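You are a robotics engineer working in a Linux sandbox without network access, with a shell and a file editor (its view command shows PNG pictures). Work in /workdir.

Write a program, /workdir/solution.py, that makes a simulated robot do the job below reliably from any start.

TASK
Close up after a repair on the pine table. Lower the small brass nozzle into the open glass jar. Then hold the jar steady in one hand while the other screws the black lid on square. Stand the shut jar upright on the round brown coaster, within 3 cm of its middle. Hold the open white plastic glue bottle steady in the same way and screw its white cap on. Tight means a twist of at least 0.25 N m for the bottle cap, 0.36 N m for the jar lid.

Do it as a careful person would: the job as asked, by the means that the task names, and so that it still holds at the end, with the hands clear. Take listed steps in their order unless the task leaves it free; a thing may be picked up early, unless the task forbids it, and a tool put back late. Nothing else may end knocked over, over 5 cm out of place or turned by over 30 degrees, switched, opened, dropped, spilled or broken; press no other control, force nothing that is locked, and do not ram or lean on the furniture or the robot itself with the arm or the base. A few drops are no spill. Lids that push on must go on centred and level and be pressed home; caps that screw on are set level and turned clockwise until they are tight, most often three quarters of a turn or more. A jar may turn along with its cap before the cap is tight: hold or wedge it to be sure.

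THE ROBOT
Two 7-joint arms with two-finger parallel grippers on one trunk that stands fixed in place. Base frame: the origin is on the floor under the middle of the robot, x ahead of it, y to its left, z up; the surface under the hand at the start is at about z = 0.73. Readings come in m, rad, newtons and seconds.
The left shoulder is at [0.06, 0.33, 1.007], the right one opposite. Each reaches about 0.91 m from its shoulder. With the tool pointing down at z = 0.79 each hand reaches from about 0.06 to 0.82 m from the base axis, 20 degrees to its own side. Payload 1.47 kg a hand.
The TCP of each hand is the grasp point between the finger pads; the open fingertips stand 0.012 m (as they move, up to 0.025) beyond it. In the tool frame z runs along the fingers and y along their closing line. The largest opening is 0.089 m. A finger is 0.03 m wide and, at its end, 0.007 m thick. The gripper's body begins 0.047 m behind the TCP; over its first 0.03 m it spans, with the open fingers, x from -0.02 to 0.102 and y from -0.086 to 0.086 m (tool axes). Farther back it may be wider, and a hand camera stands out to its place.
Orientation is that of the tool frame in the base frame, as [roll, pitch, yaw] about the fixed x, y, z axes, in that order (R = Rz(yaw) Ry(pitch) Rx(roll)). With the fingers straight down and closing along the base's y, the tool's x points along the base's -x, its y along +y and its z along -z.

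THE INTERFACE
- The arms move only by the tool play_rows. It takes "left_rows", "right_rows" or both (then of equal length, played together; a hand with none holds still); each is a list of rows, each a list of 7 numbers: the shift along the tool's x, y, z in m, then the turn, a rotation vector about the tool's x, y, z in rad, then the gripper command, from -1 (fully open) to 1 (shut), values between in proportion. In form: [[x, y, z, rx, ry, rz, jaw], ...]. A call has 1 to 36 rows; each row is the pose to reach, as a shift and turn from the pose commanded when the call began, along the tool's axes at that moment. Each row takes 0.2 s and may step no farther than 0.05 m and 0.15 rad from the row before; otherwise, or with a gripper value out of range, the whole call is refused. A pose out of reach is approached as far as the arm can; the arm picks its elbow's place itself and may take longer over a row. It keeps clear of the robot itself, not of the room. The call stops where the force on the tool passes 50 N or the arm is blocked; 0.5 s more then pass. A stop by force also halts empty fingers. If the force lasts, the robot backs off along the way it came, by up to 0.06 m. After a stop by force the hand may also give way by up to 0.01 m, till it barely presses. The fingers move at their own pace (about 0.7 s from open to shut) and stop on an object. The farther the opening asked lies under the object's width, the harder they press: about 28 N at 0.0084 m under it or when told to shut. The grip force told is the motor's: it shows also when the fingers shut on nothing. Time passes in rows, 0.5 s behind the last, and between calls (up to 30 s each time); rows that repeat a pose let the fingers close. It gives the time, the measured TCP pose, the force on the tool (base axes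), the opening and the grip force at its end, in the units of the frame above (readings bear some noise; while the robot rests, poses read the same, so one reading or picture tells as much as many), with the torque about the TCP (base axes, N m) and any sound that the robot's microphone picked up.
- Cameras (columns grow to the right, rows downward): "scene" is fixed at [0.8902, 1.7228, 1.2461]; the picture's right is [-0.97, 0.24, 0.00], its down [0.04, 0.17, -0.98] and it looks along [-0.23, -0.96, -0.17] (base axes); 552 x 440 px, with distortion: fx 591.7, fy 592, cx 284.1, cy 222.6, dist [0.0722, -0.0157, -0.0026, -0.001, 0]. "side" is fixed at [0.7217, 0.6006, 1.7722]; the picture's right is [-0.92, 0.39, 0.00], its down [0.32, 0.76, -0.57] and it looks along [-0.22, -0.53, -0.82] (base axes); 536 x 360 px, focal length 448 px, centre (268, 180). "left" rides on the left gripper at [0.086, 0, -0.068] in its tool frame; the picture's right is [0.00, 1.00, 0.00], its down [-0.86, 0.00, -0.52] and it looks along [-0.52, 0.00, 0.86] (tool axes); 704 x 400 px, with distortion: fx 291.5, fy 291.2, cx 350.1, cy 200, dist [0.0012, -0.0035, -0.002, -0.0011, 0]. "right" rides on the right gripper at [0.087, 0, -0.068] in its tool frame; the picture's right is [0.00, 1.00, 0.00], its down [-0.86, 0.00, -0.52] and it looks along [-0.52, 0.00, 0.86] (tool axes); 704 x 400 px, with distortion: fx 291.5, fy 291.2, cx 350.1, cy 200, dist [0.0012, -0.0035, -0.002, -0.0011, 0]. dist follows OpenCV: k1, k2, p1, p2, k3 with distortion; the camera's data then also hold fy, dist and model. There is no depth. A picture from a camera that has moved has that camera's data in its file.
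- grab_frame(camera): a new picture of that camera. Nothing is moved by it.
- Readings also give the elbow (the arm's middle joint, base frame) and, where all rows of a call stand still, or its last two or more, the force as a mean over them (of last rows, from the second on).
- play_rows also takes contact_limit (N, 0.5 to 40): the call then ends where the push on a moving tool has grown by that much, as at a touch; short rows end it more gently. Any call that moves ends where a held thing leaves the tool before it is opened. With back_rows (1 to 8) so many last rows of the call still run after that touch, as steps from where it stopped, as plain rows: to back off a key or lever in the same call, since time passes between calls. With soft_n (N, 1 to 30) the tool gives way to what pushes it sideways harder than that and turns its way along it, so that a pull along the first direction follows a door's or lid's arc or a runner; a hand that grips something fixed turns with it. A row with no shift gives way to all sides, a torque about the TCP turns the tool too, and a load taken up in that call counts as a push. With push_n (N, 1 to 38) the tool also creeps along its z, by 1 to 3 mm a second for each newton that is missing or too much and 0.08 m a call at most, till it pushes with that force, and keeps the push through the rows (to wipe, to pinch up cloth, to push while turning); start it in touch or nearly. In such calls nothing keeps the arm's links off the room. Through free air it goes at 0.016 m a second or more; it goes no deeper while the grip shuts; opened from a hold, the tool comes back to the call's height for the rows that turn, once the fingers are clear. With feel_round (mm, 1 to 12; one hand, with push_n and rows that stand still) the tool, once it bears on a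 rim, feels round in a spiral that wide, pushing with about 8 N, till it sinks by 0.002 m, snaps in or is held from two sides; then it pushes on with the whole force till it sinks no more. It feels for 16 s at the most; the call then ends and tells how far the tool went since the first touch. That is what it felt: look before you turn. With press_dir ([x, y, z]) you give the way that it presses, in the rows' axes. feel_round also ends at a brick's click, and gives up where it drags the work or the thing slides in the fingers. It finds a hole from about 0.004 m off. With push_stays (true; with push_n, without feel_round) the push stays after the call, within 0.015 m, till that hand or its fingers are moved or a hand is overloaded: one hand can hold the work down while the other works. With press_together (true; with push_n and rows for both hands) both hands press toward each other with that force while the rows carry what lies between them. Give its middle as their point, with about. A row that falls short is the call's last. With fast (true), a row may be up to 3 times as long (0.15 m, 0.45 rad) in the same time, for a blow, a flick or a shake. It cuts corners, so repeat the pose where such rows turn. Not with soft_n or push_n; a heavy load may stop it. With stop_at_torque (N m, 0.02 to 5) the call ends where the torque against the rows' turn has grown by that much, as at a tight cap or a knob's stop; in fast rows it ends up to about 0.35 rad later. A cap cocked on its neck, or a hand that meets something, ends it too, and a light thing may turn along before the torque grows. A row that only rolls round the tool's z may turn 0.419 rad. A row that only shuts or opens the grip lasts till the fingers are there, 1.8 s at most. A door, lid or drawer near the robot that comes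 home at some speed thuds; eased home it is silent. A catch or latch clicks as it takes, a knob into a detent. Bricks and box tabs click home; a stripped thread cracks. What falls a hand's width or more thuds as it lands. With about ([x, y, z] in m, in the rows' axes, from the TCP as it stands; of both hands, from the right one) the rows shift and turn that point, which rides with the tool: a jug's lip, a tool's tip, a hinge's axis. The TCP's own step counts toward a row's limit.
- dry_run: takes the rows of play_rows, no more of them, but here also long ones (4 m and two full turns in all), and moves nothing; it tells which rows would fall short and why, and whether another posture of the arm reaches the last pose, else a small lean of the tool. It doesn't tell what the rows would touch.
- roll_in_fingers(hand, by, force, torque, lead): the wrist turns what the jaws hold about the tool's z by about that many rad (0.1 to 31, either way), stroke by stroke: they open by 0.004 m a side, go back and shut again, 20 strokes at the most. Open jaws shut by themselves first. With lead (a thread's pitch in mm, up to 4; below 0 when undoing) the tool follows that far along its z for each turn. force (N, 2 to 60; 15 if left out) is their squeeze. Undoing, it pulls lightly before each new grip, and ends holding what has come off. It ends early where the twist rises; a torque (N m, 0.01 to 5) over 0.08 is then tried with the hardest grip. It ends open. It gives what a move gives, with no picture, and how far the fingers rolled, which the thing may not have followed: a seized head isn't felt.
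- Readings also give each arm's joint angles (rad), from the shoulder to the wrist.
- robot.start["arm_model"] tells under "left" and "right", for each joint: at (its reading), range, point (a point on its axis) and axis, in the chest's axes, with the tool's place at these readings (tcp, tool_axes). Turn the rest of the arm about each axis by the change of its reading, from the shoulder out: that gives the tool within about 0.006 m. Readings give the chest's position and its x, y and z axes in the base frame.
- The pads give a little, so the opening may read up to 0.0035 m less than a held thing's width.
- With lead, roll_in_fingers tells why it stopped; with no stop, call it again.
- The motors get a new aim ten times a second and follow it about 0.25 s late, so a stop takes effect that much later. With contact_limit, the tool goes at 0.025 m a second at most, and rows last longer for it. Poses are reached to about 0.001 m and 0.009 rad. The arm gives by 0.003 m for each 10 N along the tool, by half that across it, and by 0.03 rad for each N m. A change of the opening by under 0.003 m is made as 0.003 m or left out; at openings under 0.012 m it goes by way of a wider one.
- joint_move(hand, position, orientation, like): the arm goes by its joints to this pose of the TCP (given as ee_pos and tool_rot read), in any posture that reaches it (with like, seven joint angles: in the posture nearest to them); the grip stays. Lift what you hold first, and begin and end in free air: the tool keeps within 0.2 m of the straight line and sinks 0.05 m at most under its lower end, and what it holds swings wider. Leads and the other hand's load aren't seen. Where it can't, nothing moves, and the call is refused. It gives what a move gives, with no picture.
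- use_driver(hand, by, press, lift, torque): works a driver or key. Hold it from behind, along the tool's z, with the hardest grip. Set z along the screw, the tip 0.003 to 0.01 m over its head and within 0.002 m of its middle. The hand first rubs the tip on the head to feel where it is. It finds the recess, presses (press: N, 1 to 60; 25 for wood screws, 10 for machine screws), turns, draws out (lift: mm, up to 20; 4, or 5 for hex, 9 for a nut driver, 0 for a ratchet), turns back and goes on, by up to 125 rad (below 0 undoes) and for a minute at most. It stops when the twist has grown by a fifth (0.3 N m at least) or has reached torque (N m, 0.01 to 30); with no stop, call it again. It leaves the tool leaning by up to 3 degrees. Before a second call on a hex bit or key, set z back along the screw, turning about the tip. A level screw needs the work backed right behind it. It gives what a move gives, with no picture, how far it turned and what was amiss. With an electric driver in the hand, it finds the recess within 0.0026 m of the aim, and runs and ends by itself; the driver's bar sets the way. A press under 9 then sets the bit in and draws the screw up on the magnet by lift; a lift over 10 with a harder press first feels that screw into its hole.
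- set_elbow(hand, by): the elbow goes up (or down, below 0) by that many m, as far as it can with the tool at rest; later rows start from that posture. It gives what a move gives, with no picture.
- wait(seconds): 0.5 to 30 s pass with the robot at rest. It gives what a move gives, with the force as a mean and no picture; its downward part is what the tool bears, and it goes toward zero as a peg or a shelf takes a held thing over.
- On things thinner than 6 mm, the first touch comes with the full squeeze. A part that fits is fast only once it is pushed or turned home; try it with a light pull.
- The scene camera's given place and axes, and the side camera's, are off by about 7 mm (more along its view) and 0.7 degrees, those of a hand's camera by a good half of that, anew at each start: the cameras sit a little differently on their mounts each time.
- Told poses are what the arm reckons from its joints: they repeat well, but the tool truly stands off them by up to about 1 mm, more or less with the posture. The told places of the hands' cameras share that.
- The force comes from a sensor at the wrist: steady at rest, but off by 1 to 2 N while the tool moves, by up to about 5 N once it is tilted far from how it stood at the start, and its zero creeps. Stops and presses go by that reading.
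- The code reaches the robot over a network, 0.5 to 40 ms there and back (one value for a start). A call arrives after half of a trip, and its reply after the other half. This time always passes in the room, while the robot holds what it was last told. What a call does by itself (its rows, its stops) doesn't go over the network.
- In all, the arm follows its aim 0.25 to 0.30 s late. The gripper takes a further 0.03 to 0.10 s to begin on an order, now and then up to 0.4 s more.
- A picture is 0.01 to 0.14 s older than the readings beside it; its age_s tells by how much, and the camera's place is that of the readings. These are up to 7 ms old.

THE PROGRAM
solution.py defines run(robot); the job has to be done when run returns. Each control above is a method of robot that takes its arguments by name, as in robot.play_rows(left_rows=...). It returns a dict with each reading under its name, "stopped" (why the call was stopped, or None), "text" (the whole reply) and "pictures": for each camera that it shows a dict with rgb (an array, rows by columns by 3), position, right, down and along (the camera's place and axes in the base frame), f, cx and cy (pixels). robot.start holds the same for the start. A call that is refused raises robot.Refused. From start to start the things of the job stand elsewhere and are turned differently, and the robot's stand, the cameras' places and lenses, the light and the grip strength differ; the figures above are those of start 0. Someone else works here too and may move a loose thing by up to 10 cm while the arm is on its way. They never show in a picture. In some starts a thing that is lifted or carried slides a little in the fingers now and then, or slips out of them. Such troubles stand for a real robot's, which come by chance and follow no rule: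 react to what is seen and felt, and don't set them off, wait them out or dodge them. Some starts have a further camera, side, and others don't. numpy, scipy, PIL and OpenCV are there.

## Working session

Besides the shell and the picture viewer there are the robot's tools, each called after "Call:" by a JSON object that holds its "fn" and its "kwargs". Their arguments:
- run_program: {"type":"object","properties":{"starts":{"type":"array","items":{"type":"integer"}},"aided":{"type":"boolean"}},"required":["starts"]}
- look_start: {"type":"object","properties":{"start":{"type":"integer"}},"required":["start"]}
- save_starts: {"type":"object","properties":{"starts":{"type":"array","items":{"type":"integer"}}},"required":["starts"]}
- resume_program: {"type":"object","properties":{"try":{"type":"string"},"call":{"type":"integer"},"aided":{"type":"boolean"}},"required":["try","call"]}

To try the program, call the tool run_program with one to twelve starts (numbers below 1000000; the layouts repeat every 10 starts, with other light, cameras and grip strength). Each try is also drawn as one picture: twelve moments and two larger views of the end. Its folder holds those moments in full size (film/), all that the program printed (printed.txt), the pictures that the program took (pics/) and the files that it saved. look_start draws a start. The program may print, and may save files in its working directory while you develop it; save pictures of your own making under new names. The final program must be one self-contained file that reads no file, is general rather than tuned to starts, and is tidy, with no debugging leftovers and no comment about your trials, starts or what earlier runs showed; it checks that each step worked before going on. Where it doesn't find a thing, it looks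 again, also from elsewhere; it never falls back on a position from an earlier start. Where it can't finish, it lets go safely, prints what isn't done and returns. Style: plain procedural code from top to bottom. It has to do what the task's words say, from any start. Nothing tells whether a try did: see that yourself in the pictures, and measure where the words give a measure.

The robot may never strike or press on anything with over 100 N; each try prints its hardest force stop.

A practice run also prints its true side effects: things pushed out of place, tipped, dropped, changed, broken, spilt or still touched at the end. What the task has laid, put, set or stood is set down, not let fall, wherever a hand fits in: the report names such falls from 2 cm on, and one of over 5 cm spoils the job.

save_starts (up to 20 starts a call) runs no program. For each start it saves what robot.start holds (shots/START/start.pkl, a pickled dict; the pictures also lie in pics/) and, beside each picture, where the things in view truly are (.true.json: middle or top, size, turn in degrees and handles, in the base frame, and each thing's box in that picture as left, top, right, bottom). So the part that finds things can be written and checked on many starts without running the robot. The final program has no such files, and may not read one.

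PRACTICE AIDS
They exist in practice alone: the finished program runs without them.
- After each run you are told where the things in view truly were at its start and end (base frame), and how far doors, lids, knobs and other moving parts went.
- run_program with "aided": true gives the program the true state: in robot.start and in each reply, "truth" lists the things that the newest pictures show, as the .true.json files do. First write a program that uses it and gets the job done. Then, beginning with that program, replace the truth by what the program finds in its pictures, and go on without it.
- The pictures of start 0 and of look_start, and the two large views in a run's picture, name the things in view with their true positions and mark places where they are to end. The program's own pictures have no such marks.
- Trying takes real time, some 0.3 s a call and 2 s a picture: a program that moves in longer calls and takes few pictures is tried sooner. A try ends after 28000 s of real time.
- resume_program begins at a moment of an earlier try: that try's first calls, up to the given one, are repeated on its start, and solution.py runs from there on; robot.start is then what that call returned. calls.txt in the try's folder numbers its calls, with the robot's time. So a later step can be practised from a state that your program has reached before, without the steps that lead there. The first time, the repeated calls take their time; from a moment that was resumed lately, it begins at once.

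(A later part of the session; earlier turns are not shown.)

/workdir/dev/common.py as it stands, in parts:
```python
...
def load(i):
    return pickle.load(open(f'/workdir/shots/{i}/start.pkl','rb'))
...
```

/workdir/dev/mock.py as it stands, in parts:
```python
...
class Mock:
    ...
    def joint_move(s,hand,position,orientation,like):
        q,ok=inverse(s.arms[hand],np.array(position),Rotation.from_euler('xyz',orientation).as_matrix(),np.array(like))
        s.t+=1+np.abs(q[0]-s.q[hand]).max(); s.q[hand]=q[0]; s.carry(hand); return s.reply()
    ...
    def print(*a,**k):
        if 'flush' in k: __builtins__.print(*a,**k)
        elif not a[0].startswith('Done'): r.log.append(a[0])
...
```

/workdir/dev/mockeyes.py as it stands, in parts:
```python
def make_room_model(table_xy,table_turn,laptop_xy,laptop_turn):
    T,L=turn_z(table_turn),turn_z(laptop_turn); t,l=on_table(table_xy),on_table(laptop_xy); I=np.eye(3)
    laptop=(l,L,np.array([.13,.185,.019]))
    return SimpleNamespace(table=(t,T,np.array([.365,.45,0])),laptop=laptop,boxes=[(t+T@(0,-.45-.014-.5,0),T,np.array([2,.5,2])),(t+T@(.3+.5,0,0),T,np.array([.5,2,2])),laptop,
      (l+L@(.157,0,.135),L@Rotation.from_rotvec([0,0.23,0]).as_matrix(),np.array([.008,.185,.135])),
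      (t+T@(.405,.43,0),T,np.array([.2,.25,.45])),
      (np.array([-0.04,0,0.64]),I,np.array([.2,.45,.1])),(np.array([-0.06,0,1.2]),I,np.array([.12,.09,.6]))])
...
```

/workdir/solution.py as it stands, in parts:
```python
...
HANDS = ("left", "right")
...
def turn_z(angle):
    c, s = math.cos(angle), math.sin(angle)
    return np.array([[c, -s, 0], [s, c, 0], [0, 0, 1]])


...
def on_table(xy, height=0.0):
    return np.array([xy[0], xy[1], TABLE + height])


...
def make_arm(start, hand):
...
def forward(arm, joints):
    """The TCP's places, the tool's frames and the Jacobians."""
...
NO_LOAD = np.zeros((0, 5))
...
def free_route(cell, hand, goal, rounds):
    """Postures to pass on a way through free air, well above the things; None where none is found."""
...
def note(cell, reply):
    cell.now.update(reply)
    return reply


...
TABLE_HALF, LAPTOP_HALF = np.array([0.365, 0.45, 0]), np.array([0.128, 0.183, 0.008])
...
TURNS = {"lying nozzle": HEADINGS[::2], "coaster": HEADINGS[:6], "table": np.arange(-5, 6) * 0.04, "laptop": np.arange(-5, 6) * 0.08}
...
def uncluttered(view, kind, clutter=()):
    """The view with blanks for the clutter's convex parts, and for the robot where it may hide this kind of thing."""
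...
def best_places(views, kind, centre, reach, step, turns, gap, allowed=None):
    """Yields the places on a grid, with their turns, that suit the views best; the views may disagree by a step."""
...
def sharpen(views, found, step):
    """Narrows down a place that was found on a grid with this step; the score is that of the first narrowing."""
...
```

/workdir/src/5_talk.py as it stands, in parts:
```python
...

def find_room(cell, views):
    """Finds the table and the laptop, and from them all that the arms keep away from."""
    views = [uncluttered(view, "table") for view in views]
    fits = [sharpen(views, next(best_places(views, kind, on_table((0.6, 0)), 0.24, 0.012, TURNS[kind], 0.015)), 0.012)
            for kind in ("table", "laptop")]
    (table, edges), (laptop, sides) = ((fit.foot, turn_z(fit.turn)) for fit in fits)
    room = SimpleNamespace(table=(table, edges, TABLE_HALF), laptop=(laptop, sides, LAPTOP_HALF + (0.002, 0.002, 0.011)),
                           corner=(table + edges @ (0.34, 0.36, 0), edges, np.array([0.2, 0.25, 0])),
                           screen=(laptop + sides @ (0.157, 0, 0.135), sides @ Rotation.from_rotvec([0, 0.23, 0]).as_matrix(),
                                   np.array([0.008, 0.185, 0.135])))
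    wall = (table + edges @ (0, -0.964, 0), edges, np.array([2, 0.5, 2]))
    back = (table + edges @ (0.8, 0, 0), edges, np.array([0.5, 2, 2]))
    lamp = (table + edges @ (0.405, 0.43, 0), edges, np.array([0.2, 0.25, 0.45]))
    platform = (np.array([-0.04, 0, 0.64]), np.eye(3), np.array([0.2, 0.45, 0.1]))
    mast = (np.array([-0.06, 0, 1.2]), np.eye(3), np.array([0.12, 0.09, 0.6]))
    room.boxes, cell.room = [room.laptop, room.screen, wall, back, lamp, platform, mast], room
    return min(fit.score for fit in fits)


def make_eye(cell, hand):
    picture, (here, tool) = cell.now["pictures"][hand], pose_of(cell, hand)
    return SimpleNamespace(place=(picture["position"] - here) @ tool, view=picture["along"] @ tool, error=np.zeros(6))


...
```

View /workdir/runs/014_start4/film.png

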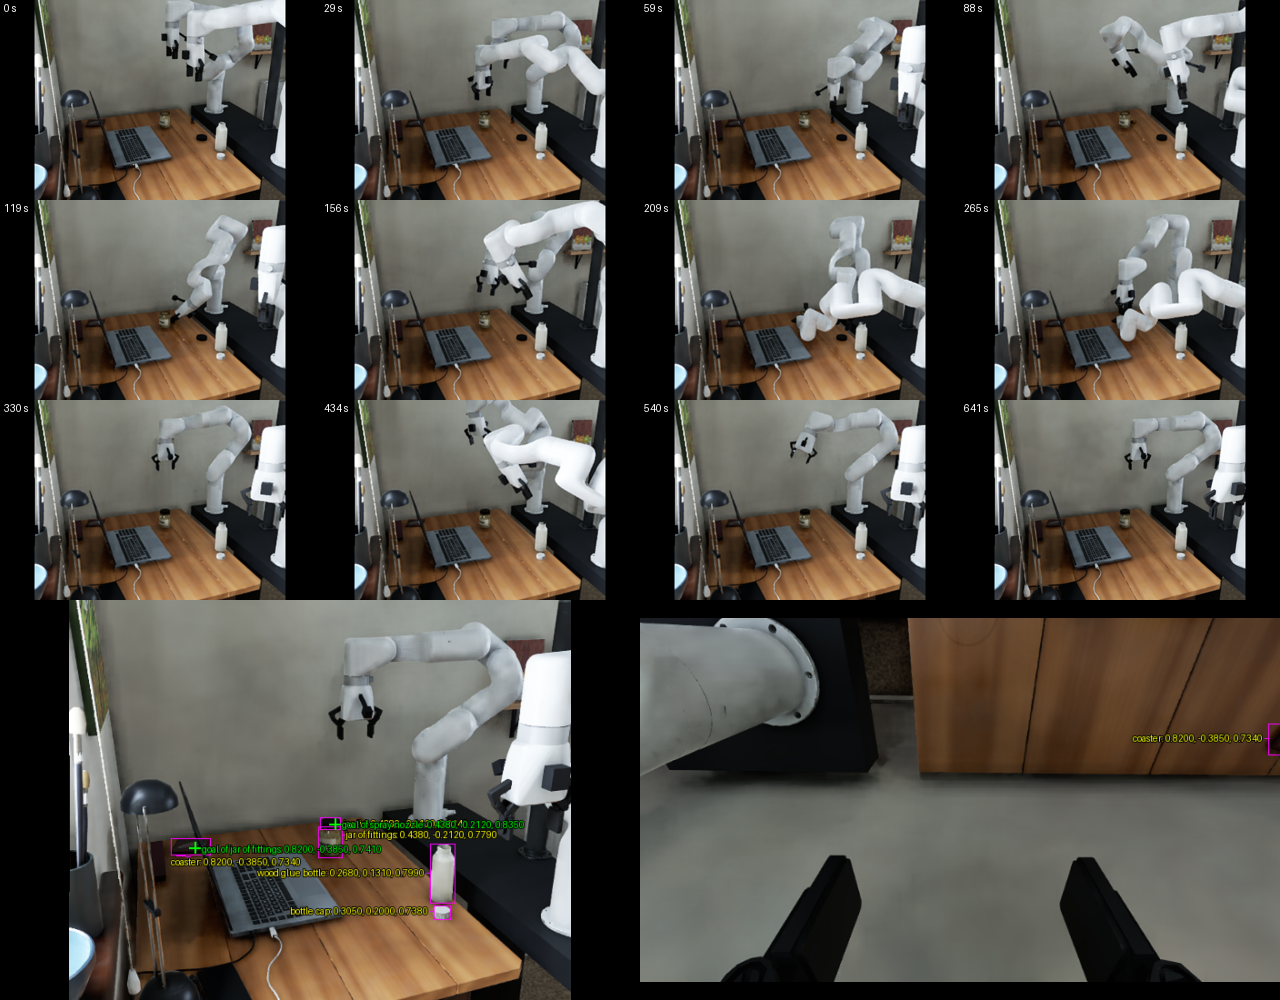

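```bash
cd /workdir; awk '$2>=70 && $2<=90' runs/014_start4/calls.txt | tr '\n' ';'; cat > dev/mkexp.py <<'E'
"""python dev/mkexp.py body.py : solution.py = src + log + a cell for resumed tries + body"""
import sys,glob,pickle
sys.path.insert(0,'/workdir/dev')
from common import load
S=load(0)
keep={k:S[k] for k in ('arm_model','chest position','left_joint angles','right_joint angles')}
src=''.join(open(f).read() for f in sorted(glob.glob('/workdir/src/[1-8]*.py')))
src+=f'''

START0={keep!r}
def resumed_cell(robot,table,laptop,errors=None):
    now=dict(robot.start); robot.start.update({{k:v for k,v in START0.items()}})
    cell=SimpleNamespace(robot=robot,now=now,random=np.random.default_rng(1),arms={{h:make_arm(START0,h) for h in HANDS}},
        grips={{h:0.0 if now[h+'_gripper_force']>10 else now[h+'_opening'] for h in HANDS}},loads=dict.fromkeys(HANDS,NO_LOAD),held=dict.fromkeys(HANDS),parked=dict.fromkeys(HANDS),
        calibrated=list(HANDS),things={{}},done=set(),kinds={{n:[n] for n in ("lid","bottle","jar","coaster","cap","nozzle")}})
    cell.kinds["nozzle"].append("lying nozzle"); cell.steps=[1]
    cell.eyes={{h:SimpleNamespace(place=np.array([.086,0,-.068]),view=np.array([-.516,0,.857]),error=np.array(errors[h])/1000 if errors else np.zeros(6)) for h in HANDS}}
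    cell.room=make_room_model(on_table(table),np.eye(3),on_table(laptop),np.eye(3))
    return cell
'''
open('/workdir/solution.py','w').write(src+open(sys.argv[1]).read()+open('/workdir/dev/log.py').read())
E
python - <<'E'
s=open('/workdir/src/5_talk.py').read()
old=s[s.index('def find_room'):s.index('def make_eye')]
new='''def make_room_model(table, edges, laptop, sides):
    """All that the arms keep away from, as boxes (middle, axes, half sizes), from where the table and the laptop are."""
    room = SimpleNamespace(table=(table, edges, TABLE_HALF), laptop=(laptop, sides, LAPTOP_HALF + (0.002, 0.002, 0.011)),
                           corner=(table + edges @ (0.34, 0.36, 0), edges, np.array([0.2, 0.25, 0])),
                           screen=(laptop + sides @ (0.157, 0, 0.135), sides @ Rotation.from_rotvec([0, 0.23, 0]).as_matrix(),
                                   np.array([0.008, 0.185, 0.135])))
    wall = (table + edges @ (0, -0.964, 0), edges, np.array([2, 0.5, 2]))
    back = (table + edges @ (0.8, 0, 0), edges, np.array([0.5, 2, 2]))
    lamp = (table + edges @ (0.405, 0.43, 0), edges, np.array([0.2, 0.25, 0.45]))
    platform = (np.array([-0.04, 0, 0.64]), np.eye(3), np.array([0.2, 0.45, 0.1]))
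    mast = (np.array([-0.06, 0, 1.2]), np.eye(3), np.array([0.12, 0.09, 0.6]))
    room.boxes = [room.laptop, room.screen, wall, back, lamp, platform, mast]
    return room


def find_room(cell, views):
    views = [uncluttered(view, "table") for view in views]
    table, laptop = (sharpen(views, next(best_places(views, kind, on_table((0.6, 0)), 0.24, 0.012, TURNS[kind], 0.015)), 0.012)
                     for kind in ("table", "laptop"))
    cell.room = make_room_model(table.foot, turn_z(table.turn), laptop.foot, turn_z(laptop.turn))


'''
open('/workdir/src/5_talk.py','w').write(s.replace(old,new))
E
cat > dev/x1.py <<'E'

def run(robot):
    cell=resumed_cell(robot,(0.60,-0.017),(0.655,-0.037))
    for n,p in dict(jar=(.439,-.212),bottle=(.268,.131)).items(): cell.things[n]=SimpleNamespace(kind=n,foot=on_table(p),turn=0)
    def go(q):
        (tcp,),(tool,),_=forward(cell.arms['left'],np.array(q))
        try:
            r=note(cell,robot.joint_move(hand='left',position=tcp.tolist(),like=list(q),orientation=Rotation.from_matrix(tool).as_euler('xyz').tolist())); print('Setback ok',q,r['left_joint angles'],r['stopped']); return True
        except robot.Refused as e: print('Setback REFUSED',q,tcp.round(3)); print('Setback',e)
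    a=np.array([1.306,-0.906,-0.951,2.48,1.656,-0.51,0.354])
    route=free_route(cell,'left',a,300)
    for q in route: go(q.round(3).tolist())
    go([1.103,-0.966,-0.859,2.453,0.902,0.249,0.333]); go([1.018,-1.013,-0.818,2.437,0.521,0.608,0.317])
E
python dev/mkexp.py dev/x1.py; python -c "import ast;ast.parse(open('/workdir/solution.py').read())"
```

```text
39 70.2 s play_rows;40 71.8 s play_rows;41 72.9 s play_rows;42 75.2 s joint_move;43 76.6 s play_rows;44 78.4 s play_rows;45 80.7 s joint_move;46 80.7 s grab_frame;47 83.0 s joint_move;48 83.1 s grab_frame;49 85.5 s joint_move;50 88.0 s joint_move;51 88.0 s grab_frame;
```

```bash
cd /workdir && ls && wc -l src/* dev/* && cat build.sh && ls runs
```

```text
build.sh
dev
pics
runs
shots
solution.py
src
start0
      84 src/1_head.py
     172 src/2_kin.py
     164 src/3_plan.py
     141 src/4_move.py
     208 src/5_see.py
     162 src/5_talk.py
     198 src/6_handle.py
     225 src/7_task.py
      87 src/8_run.py
    7086 dev/a.png
      49 dev/aid.py
    9204 dev/b.png
      26 dev/c1.py
      20 dev/c2.py
      16 dev/c3.py
      10 dev/c4.py
      44 dev/common.py
      22 dev/e1.py
      28 dev/e2.py
      86 dev/k.py
      48 dev/kin0.py
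       2 dev/l.sh
      38 dev/lib0.py
      81 dev/log.py
      21 dev/mkexp.py
      89 dev/mock.py
      14 dev/mockeyes.py
      35 dev/overlay.py
       7 dev/roommodel.py
      10 dev/sheet.py
    9787 dev/sheet_left.png
   11620 dev/sheet_right.png
   10796 dev/sheet_scene.png
    9907 dev/sheet_side.png
      33 dev/study.py
      49 dev/t1.py
      24 dev/t2.py
      50 dev/t3.py
      18 dev/t4.py
       6 dev/t5.py
      33 dev/tools.py
      33 dev/v0.py
      14 dev/v1.py
      19 dev/v2.py
      18 dev/v3.py
      29 dev/v4.py
      34 dev/v5.py
      17 dev/v6.py
      13 dev/x1.py
      14 dev/zoom.py
   60891 total
#!/bin/bash
cd /workdir
case $1 in
log) cat src/[1-8]*.py dev/log.py > solution.py;;
*) cat src/[1-8]*.py > solution.py;;
esac
python -c "import ast;ast.parse(open('solution.py').read())"
002_start0
003_start0
004_start0
005_start0
006_start0
007_start0
008_start0
009_start0
010_start1
011_start1
012_start2
013_start3
014_start4
014_start5
014_start7
014_start9
```

```bash
cd /workdir && cat src/1_head.py src/2_kin.py src/3_plan.py
```

```text
"""Close up after a repair: nozzle into the jar, lid on, jar onto the coaster, cap on the glue bottle.

One hand holds a vessel from the side while the other screws from above.
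Things are found with the hand cameras, and every arm movement is first checked against a model of
the robot, the room and the things. Lengths are in m, angles in rad, places in the base frame.
"""
import math
from types import SimpleNamespace

import cv2
import numpy as np
from scipy.optimize import least_squares
from scipy.spatial.transform import Rotation

TABLE = 0.73
COASTER_TOP = 0.008
UP = np.array([0.0, 0.0, 1.0])
HANDS = ("left", "right")
OTHER = {"left": "right", "right": "left"}
FULL_OPENING = 0.089
HEADINGS = np.radians(np.arange(0, 360, 15))

# The outline of each thing as upright cylinders: (radius, top above its foot).
SHAPES = {
    "nozzle": [(0.012, 0.013), (0.007, 0.042)],
    "lying nozzle": [(0.022, 0.022)],
    "jar": [(0.033, 0.080), (0.028, 0.101)],
    "shut jar": [(0.033, 0.080), (0.029, 0.104)],
    "lid": [(0.028, 0.015)],
    "bottle": [(0.026, 0.118), (0.019, 0.141)],
    "shut bottle": [(0.026, 0.118), (0.019, 0.145)],
    "cap": [(0.0185, 0.016)],
    "coaster": [(0.065, COASTER_TOP)],
}

# How wide each thing is where it is gripped, and how high the fingertips stay when it is taken from above.
WIDTHS = {"nozzle": 0.014, "jar": 0.066, "lid": 0.056, "bottle": 0.052, "cap": 0.037}
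PINCH_HEIGHTS = {"nozzle": 0.022, "lid": 0.002, "cap": 0.002}
# For each vessel: its closure, the heights of its rim, of its thread's start and of the hands that may hold it,
# the twist that is asked for and the twist that is aimed at (N m).
VESSELS = {
    "jar": SimpleNamespace(closure="lid", rim=0.098, seat=0.089, holds=(0.059,), asked=0.36, twist=0.48),
    "bottle": SimpleNamespace(closure="cap", rim=0.138, seat=0.129, holds=(0.062, 0.080), asked=0.25, twist=0.35),
}

# The right arm at zero joint angles as capsules, from its shoulder: (link, one end, other end, radius).
LINK_CAPSULES = [
    (0, (0, 0, -0.25), (0, 0, -0.10), 0.052),
    (1, (0, 0, -0.10), (0, 0, 0), 0.050),
    (1, (0, -0.015, 0), (0, 0.03, 0), 0.052),
    (2, (0, 0.03, 0), (0, 0.082, 0), 0.050),
    (2, (0, 0.082, 0), (0, 0.072, 0.09), 0.046),
    (2, (0, 0.072, 0.09), (0, 0, 0.15), 0.046),
    (2, (0, 0, 0.13), (0, 0, 0.19), 0.048),
    (3, (0, 0, 0.19), (0, 0, 0.25), 0.048),
    (3, (0, 0.01, 0.25), (0.0525, 0.025, 0.293), 0.049),
    (3, (0.0525, 0.025, 0.293), (0.0525, -0.02, 0.293), 0.049),
    (4, (0.0525, -0.02, 0.293), (0.0525, -0.08, 0.293), 0.047),
    (4, (0.0525, -0.08, 0.293), (-0.02, -0.06, 0.36), 0.044),
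    (4, (-0.02, -0.06, 0.36), (-0.025, 0, 0.38), 0.044),
    (4, (-0.025, 0, 0.38), (-0.025, 0, 0.46), 0.043),
    (5, (-0.025, 0, 0.46), (-0.025, 0, 0.49), 0.042),
    (5, (-0.025, 0, 0.49), (-0.025, -0.07, 0.56), 0.030),
    (5, (-0.025, -0.072, 0.56), (-0.025, -0.068, 0.6355), 0.034),
    (6, (-0.025, -0.04, 0.6355), (-0.025, 0.022, 0.6355), 0.042),
    (6, (-0.025, 0, 0.6355), (-0.101, 0, 0.6355), 0.041),
    (6, (-0.101, 0, 0.6355), (-0.101, 0, 0.73), 0.040),
]
LINK_MARGIN = 0.008

# One half of the gripper's body, its camera and its side box as balls in the tool frame: (x, y, z, radius).
HAND_BALLS = [
    (-0.008, 0.014, -0.062, 0.016), (-0.008, 0.039, -0.062, 0.016),
    (0.017, 0.014, -0.062, 0.016), (0.017, 0.039, -0.062, 0.016),
    (0.004, 0.010, -0.088, 0.031), (0.004, 0.026, -0.088, 0.030),
    (0.001, 0.019, -0.115, 0.035), (0.0, 0.012, -0.142, 0.039),
    (-0.049, 0.009, -0.090, 0.010), (-0.049, 0.009, -0.114, 0.010), (-0.038, 0.008, -0.093, 0.012),
    (0.094, 0.005, -0.083, 0.018), (0.070, 0.0, -0.103, 0.009), (0.052, 0.0, -0.115, 0.009),
]
GRIPPER, FINGER, LOAD = 7, 8, 9


class Setback(Exception):
    """A step did not work, and may be tried again."""


# ---------------------------------------------------------------- kinematics

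def turn_z(angle):
    c, s = math.cos(angle), math.sin(angle)
    return np.array([[c, -s, 0], [s, c, 0], [0, 0, 1]])


def tool_frame(heading, lean=0.0):
    """Fingers down, with the camera on the side away from the heading, then leant toward the heading."""
    return turn_z(heading) @ Rotation.from_rotvec([0, -lean, 0]).as_matrix() @ np.diag([-1.0, 1.0, -1.0])


def side_frame(heading, dip):
    """Fingers along the heading and a little downward, with the camera on top."""
    return tool_frame(heading + math.pi, dip - math.pi / 2)


def on_table(xy, height=0.0):
    return np.array([xy[0], xy[1], TABLE + height])


def fingertip(opening):
    """How far the fingertips stand beyond the TCP; they swing forward as they close."""
    return math.sqrt(0.055 ** 2 - (opening / 2 - 0.009) ** 2) - 0.030


def link_frames(arm, joints):
    """For each set of joint angles, how each link is turned and shifted from where it is at zero angles."""
    joints = np.atleast_2d(joints)
    turns, shifts = [np.tile(np.eye(3), (len(joints), 1, 1))], [np.zeros((len(joints), 3))]
    for axis, point, angle in zip(arm.axes, arm.points, joints.T):
        step = Rotation.from_rotvec(angle[:, None] * axis).as_matrix()
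        shifts.append(shifts[-1] + (turns[-1] @ (point - step @ point)[..., None])[..., 0])
        turns.append(turns[-1] @ step)
    return np.stack(turns, 1), np.stack(shifts, 1)


def carried(turns, shifts, points):
    return (turns @ points[..., None])[..., 0] + shifts


def make_arm(start, hand):
    model, chest = start["arm_model"][hand], np.array(start["chest position"])
    axes = np.array(model["axis"]) / np.linalg.norm(model["axis"], axis=1, keepdims=True)
    told = SimpleNamespace(axes=axes, points=model["point"] + chest)
    (turns,), (shifts,) = link_frames(told, -np.array(model["at"]))
    arm = SimpleNamespace(axes=carried(turns[:7], 0, axes), points=carried(turns[:7], shifts[:7], told.points),
                          tcp=turns[7] @ (model["tcp"] + chest) + shifts[7], limits=np.array(model["range"]).T,
                          tool=Rotation.from_matrix(turns[7] @ np.array(model["tool_axes"]).T).as_matrix())
    mirror = np.array([1, 1 if hand == "right" else -1, 1])
    balls = np.array([[*(centre * mirror + arm.points[0]), radius + LINK_MARGIN, link]
                      for link, a, b, radius in LINK_CAPSULES
                      for centre in np.linspace(a, b, int(math.dist(a, b) / 0.04) + 2)])
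    arm.centres, arm.radii, arm.links = balls[:, :3], balls[:, 3], balls[:, 4].astype(int)
    return arm


def forward(arm, joints):
    """The TCP's places, the tool's frames and the Jacobians."""
    turns, shifts = link_frames(arm, joints)
    tcp = turns[:, 7] @ arm.tcp + shifts[:, 7]
    axes = carried(turns[:, :7], 0, arm.axes)
    levers = tcp[:, None] - carried(turns[:, :7], shifts[:, :7], arm.points)
    return tcp, turns[:, 7] @ arm.tool, np.concatenate([np.cross(axes, levers), axes], 2).transpose(0, 2, 1)


def inverse(arm, places, frames, seeds, steps=30):
    """Joint angles for each pose, reached from its seed by least joint motion, and which of them are good."""
    joints = np.atleast_2d(seeds).astype(float)
    for _ in range(steps):
        tcp, tool, jacobian = forward(arm, joints)
        twist = Rotation.from_matrix(frames @ tool.transpose(0, 2, 1)).as_rotvec()
        error = np.concatenate([places - tcp, twist], 1)
        if np.abs(error).max() < 2e-5:
            break
        across = jacobian.transpose(0, 2, 1)
        change = (across @ np.linalg.solve(jacobian @ across + 1e-4 * np.eye(6), error[..., None]))[..., 0]
        change *= 0.4 / np.maximum(0.4, np.abs(change).max(1, keepdims=True))
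        joints = np.clip(joints + change, *arm.limits)
    return joints, np.abs(error).max(1) < 5e-4


def follow(arm, joints, places, frames):
    """The joint angles along straight moves to the given poses, as play_rows would make them, and how far each goes well."""
    tcp, tool, _ = forward(arm, joints)
    twist = Rotation.from_matrix(frames @ tool.transpose(0, 2, 1)).as_rotvec()
    count = math.ceil(max(np.linalg.norm(places - tcp, axis=1).max() / 0.03, np.linalg.norm(twist, axis=1).max() / 0.2, 1))
    track, good = [np.atleast_2d(joints)], [np.ones(len(tcp), bool)]
    for part in np.arange(1, count + 1) / count:
        frame = Rotation.from_rotvec(part * twist).as_matrix() @ tool
        step, reached = inverse(arm, tcp + part * (places - tcp), frame, track[-1], 6)
        good.append(good[-1] & reached & (np.abs(step - track[-1]).max(1) < 0.4))
        track.append(step)
    return np.stack(track[1:], 1), np.stack(good[1:], 1)


def strain(arm, joints):
    """A cost that grows near joint limits and near singular postures."""
    spare = np.minimum(joints - arm.limits[0], arm.limits[1] - joints).min(1)
    weakest = np.linalg.svd(forward(arm, joints)[2], compute_uv=False)[:, -1]
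    return 6 * np.maximum(0, 0.4 - spare) + 30 * np.maximum(0, 0.09 - weakest) + 100 * (spare < 0.08)


# ---------------------------------------------------------------- clearance

def hand_balls(opening, load):
    """The gripper at this opening, and what it carries, in the tool frame: (x, y, z, radius, part)."""
    pad, tip = opening / 2, fingertip(opening)
    joint = np.array([0, pad + 0.012, tip - 0.044, 0.008])
    knuckle = np.array([0, 0.049 + 0.37 * opening, -0.041 - 0.27 * opening, 0.008])
    finger = [(x, pad + 0.004, tip - 0.004, 0.004) for x in (-0.012, 0, 0.012)]
    finger += [(x, pad + 0.006, tip - back, 0.007) for x in (-0.009, 0.009) for back in (0.016, 0.030)]
    finger += [joint + (x, 0, 0, 0) for x in (-0.007, 0.007)]
    finger += [joint + part * (knuckle - joint) for part in (0.35, 0.7, 1)] + [(knuckle + (0, 0.05, -0.08, 0.008)) / 2]
    half = np.array([[*ball, GRIPPER] for ball in HAND_BALLS] + [[*ball, FINGER] for ball in finger])
    return np.concatenate([half, half * (1, -1, 1, 1, 1), load])


def robot_balls(cell, hand, joints, opening=None, load=None):
    """Centres, radii and part numbers of the balls that stand for one arm."""
    arm = cell.arms[hand]
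    tool = hand_balls(cell.now[hand + "_opening"] if opening is None else opening,
                      cell.loads[hand] if load is None else load)
    turns, shifts = link_frames(arm, joints)
    links = np.concatenate([arm.links, np.full(len(tool), 7)])
    rest = np.concatenate([arm.centres, tool[:, :3] @ arm.tool.T + arm.tcp])
    return (carried(turns[:, links], shifts[:, links], rest), np.concatenate([arm.radii, tool[:, 3]]),
            np.concatenate([arm.links, tool[:, 4].astype(int)]))


def outside(offsets):
    """The signed distance to a box, from the distances beyond each of its pairs of faces."""
    return np.linalg.norm(np.maximum(offsets, 0), axis=-1) + np.minimum(offsets.max(-1), 0)


def ball_gaps(centres, radii, others, other_radii):
    squares = ((centres ** 2).sum(-1)[..., None] + (others ** 2).sum(-1)[..., None, :]
               - 2 * centres @ np.swapaxes(others, -1, -2))
    return (np.sqrt(np.maximum(squares, 0)) - other_radii).min(-1) - radii


def clearance(cell, hand, joints, opening=None, load=None, target=None, partner=None):
    """The smallest gap between the arm and anything else, for each posture.

    With a target, that thing is left out, and the fingers and the load may come down to the table.
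    The partner is the other arm's balls; where it is left out, that arm is taken as it stands.
    """
    centres, radii, parts = robot_balls(cell, hand, joints, opening, load)
    if partner is None:
        partner = robot_balls(cell, OTHER[hand], joints_of(cell, OTHER[hand]))
    gaps = np.where(parts > 1, centres[..., 2] - TABLE, 1.0)
    if target:
        gaps = gaps + 0.05 * (parts >= FINGER)
    for middle, axes, half in cell.room.boxes:
        gaps = np.minimum(gaps, np.where(parts > 1, outside(np.abs((centres - middle) @ axes) - half), 1.0))
    for name, thing in cell.things.items():
        if name != target:
            across = np.linalg.norm(centres[..., :2] - thing.foot[:2], axis=-1)
            for radius, top in SHAPES[thing.kind]:
                gaps = np.minimum(gaps, outside(np.stack([across - radius, centres[..., 2] - thing.foot[2] - top], -1)))
    gaps = (gaps - radii).min(1)
    for outer, inner in ((parts >= GRIPPER, parts <= 4), ((parts == 5) | (parts == 6), parts <= 2)):
        own = ball_gaps(centres[:, outer], radii[outer], centres[:, inner], radii[inner])
        gaps = np.minimum(gaps, own.min(1) + LINK_MARGIN)
    mine, theirs = (parts < LOAD if target else parts >= 0), (partner[2] < LOAD if target else partner[2] >= 0)
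    return np.minimum(gaps, ball_gaps(centres[:, mine], radii[mine], partner[0][0, theirs], partner[1][theirs]).min(1))


def joints_of(cell, hand):
    return np.array(cell.now[hand + "_joint angles"])


# ---------------------------------------------------------------- planning

LEVERS = np.array([0.7, 0.7, 0.5, 0.55, 0.27, 0.27, 0.11])
WORK_GAP = 0.003
TRAVEL_GAP = 0.02
TRAVEL_HEIGHT = 0.15
NO_LOAD = np.zeros((0, 5))
NO_PARTNER = (np.array([[[0.0, 0.0, -5.0]]]), np.zeros(1), np.zeros(1, int))


def postures(cell, hand, poses, approach=(), like=None, tries=600, **scene):
    """Clear postures for the given poses (place, frame, cost), the best first; those like the given one are favoured.

    The approach lists straight steps back from the pose, each as (against the fingers' direction, upward).
    Each option holds the places and the joint angles at the pose and after each of these steps.
    """
    arm, like = cell.arms[hand], joints_of(cell, hand) if like is None else like
    places, frames, costs = (np.array(column) for column in zip(*poses))
    index = np.arange(max(tries, 5 * len(poses))) % len(poses)
    seeds = np.where(cell.random.random((len(index), 1)) < 0.3, like + cell.random.normal(0, 0.6, (len(index), 7)),
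                     0.8 * cell.random.uniform(*arm.limits, (len(index), 7)))
    seeds[:len(poses)] = like
    joints, good = inverse(arm, places[index], frames[index], np.clip(seeds, *arm.limits))
    good &= strain(arm, joints) < 50
    if not good.any():
        return []
    joints, index = joints[good, None], index[good]
    stops, gaps = places[index, None], clearance(cell, hand, joints[:, 0], **scene)
    for back, rise in approach:
        if gaps.max() <= WORK_GAP:
            return []
        joints, index, stops, gaps = (column[gaps > WORK_GAP] for column in (joints, index, stops, gaps))
        goal = stops[:, -1] - back * frames[index, :, 2] * (1, 1, 0) + rise * UP
        track, good = follow(arm, joints[:, -1], goal, frames[index])
        gaps = np.minimum(gaps, clearance(cell, hand, track.reshape(-1, 7), **scene).reshape(len(track), -1).min(1))
        gaps[~good[:, -1] | (strain(arm, track[:, -1]) > 50)] = 0
        joints, stops = np.concatenate([joints, track[:, -1:]], 1), np.concatenate([stops, goal[:, None]], 1)
    total = (costs[index] + (strain(arm, joints[:, 0]) + strain(arm, joints[:, -1])) / 2
             + 150 * np.maximum(0, 0.018 - gaps) + swing(joints[:, -1], like) / 2)
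    options = []
    for k in np.argsort(total):
        if gaps[k] > WORK_GAP and all(o.index != index[k] or swing(o.joints[0], joints[k, 0]) > 0.3 for o in options):
            options.append(SimpleNamespace(hand=hand, index=index[k], frame=frames[index[k]], stops=stops[k],
                                           joints=joints[k], cost=total[k]))
    return options


def swing(a, b):
    """How far two postures lie apart."""
    return np.linalg.norm((a - b) * LEVERS ** 0.5, axis=-1)


def at_ease(cell, hand):
    """The arm's posture at the start, with the wrist rolled as it is now."""
    return np.append(cell.robot.start[hand + "_joint angles"][:6], joints_of(cell, hand)[6])


def without(cell, name):
    """The cell as it would be with a thing taken off the table."""
    return SimpleNamespace(**{**vars(cell), "things": {key: thing for key, thing in cell.things.items() if key != name}})


def footing(cell, places):
    """How far inside the table's edges, and away from the laptop and the lamp's corner, these places lie."""
    inside, *beside = (outside(np.abs((places - middle) @ axes)[..., :2] - half[:2])
                       for middle, axes, half in (cell.room.table, cell.room.laptop, cell.room.corner))
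    return np.minimum(-inside, np.minimum(*beside))


def between(a, b, step=0.02):
    """Postures from a to b, so close that no part of the arm moves farther than the step between two."""
    return np.linspace(a, b, math.ceil(np.abs(b - a) @ LEVERS / step) + 2)


def free_route(cell, hand, goal, rounds):
    """Postures to pass on a way through free air, well above the things; None where none is found."""
    arm, start = cell.arms[hand], joints_of(cell, hand)
    partner = robot_balls(cell, OTHER[hand], joints_of(cell, OTHER[hand]))

    def measure(joints):
        centres, radii, parts = robot_balls(cell, hand, joints)
        height = (centres[..., 2] - radii)[:, parts > 2].min(1) - TABLE
        return np.stack([clearance(cell, hand, joints, partner=partner) - TRAVEL_GAP, (height - TRAVEL_HEIGHT) / 4], 1)

    ends = np.array([start, goal])
    slack = np.minimum(measure(ends), 0) - 0.002

    def clear(a, b):
        path = between(a, b)
        away = np.abs(path[:, None] - ends) @ LEVERS
        needed = np.minimum((slack + 0.01 * np.maximum(0, away - 0.3)[..., None]).min(1), 0)
        return all((measure(path[part]) >= needed[part]).all() for part in (slice(None, None, 6), slice(None)))

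    def branch(tree, k):
        return [tree[k][0]] + (branch(tree, tree[k][1]) if k else [])

    route, trees = [start, goal] if clear(start, goal) else None, ([(start, 0)], [(goal, 0)])
    for count in range(0 if route else rounds):
        mine, theirs = trees[count % 2], trees[1 - count % 2]
        aim = np.clip(start + cell.random.random() * (goal - start) + cell.random.normal(0, 0.3 + count / rounds, 7),
                      arm.limits[0] + 0.1, arm.limits[1] - 0.1)
        near = int(np.argmin([np.abs(node - aim) @ LEVERS for node, _ in mine]))
        aim = mine[near][0] + (aim - mine[near][0]) * min(1, 0.7 / (np.abs(aim - mine[near][0]) @ LEVERS))
        if clear(mine[near][0], aim):
            mine.append((aim, near))
            far = int(np.argmin([np.abs(node - aim) @ LEVERS for node, _ in theirs]))
            if clear(aim, theirs[far][0]):
                route = branch(mine, len(mine) - 1)[::-1] + branch(theirs, far)
                route = route[::-1] if count % 2 else route
                break
    if route is None:
        return None
    short = [0]
    while short[-1] < len(route) - 1:
        short.append(next((k for k in range(len(route) - 1, short[-1] + 1, -1) if clear(route[short[-1]], route[k])),
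                          short[-1] + 1))
    return [stop for a, b in zip(short, short[1:]) for stop in split_swing(arm, route[a], route[b])]


def split_swing(arm, a, b):
    """Cuts a joint move into pieces whose tool paths joint_move accepts."""
    tcp = forward(arm, np.linspace(a, b, 15))[0]
    swing = np.linalg.norm(tcp - np.linspace(tcp[0], tcp[-1], 15), axis=1).max()
    if swing < 0.12 and tcp[:, 2].min() > min(tcp[0, 2], tcp[-1, 2]) - 0.03:
        return [b]
    return split_swing(arm, a, (a + b) / 2) + split_swing(arm, (a + b) / 2, b)


def carry_route(cell, hand, start, goal, load, opening, rounds):
    """Postures that carry a load over the bare table without tipping it more than need be; None where none is found."""
    arm, middle = cell.arms[hand], load[:, :3].mean(0)
    tcp, tool, _ = forward(arm, np.array([start, goal]))
    first, last = tcp + tool @ middle
    upward = tool.transpose(0, 2, 1) @ UP
    corners = (first + last) / 2 + np.linspace(0, 0.2, 400)[:, None] * cell.random.normal(0, 1, (400, 3))
    corners[:, 2] = max(first[2], last[2])
    ways = np.concatenate([np.linspace(first, corners, 15, axis=1), np.linspace(corners, last, 15, axis=1)], 1)
    lengths = np.linalg.norm(np.diff(ways, axis=1), axis=2).sum(1)
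    ranked = corners[np.argsort(lengths + 30 * np.maximum(0, 0.06 - footing(cell, ways)).mean(1))]
    for count in range(rounds):
        corner = ranked[cell.random.integers(1 + 3 * count)]
        legs = np.array([math.dist(first, corner), math.dist(corner, last)]) + 1e-6
        pieces = math.ceil(max(legs.sum() / 0.1, np.abs(goal - start).max() / 0.4, 1))
        part = np.linspace(0, 1, pieces + 1)[:, None]
        places = np.hstack([np.interp(part, [0, legs[0] / legs.sum(), 1], axis) for axis in zip(first, corner, last)])
        seeds = start + part * (goal - start) + np.sin(math.pi * part) * cell.random.normal(0, 0.06 * min(count, 6), 7)
        frames = forward(arm, seeds)[1]
        tipped = carried(frames, 0, upward[0] + part * (upward[1] - upward[0]))
        axes = np.cross(tipped, UP)
        sines = np.linalg.norm(axes, axis=1, keepdims=True) + 1e-9
        frames = Rotation.from_rotvec(axes / sines * np.arctan2(sines, tipped[:, 2:])).as_matrix() @ frames
        stops, good = inverse(arm, places - frames @ middle, frames, np.clip(seeds, *arm.limits), 12)
        if not good.all() or np.abs(np.diff(stops, axis=0)).max() > 0.7 or strain(arm, stops[1:]).max() > 50:
            continue
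        path = np.concatenate([between(a, b) for a, b in zip(stops, stops[1:])])
        tcp, tool, _ = forward(arm, path)
        gaps = clearance(cell, hand, path, load=load, opening=opening)
        tilts = np.arccos(np.clip(tool @ upward[0] @ UP, -1, 1))
        sag = min(first[2], last[2]) - (tcp + tool @ middle)[:, 2].min()
        if tilts.max() < tilts[-1] + 0.1 and sag < 0.01 and gaps.min() > min(0.012, gaps[0], gaps[-1]) - 0.002:
            return list(stops[1:])
    return None
```

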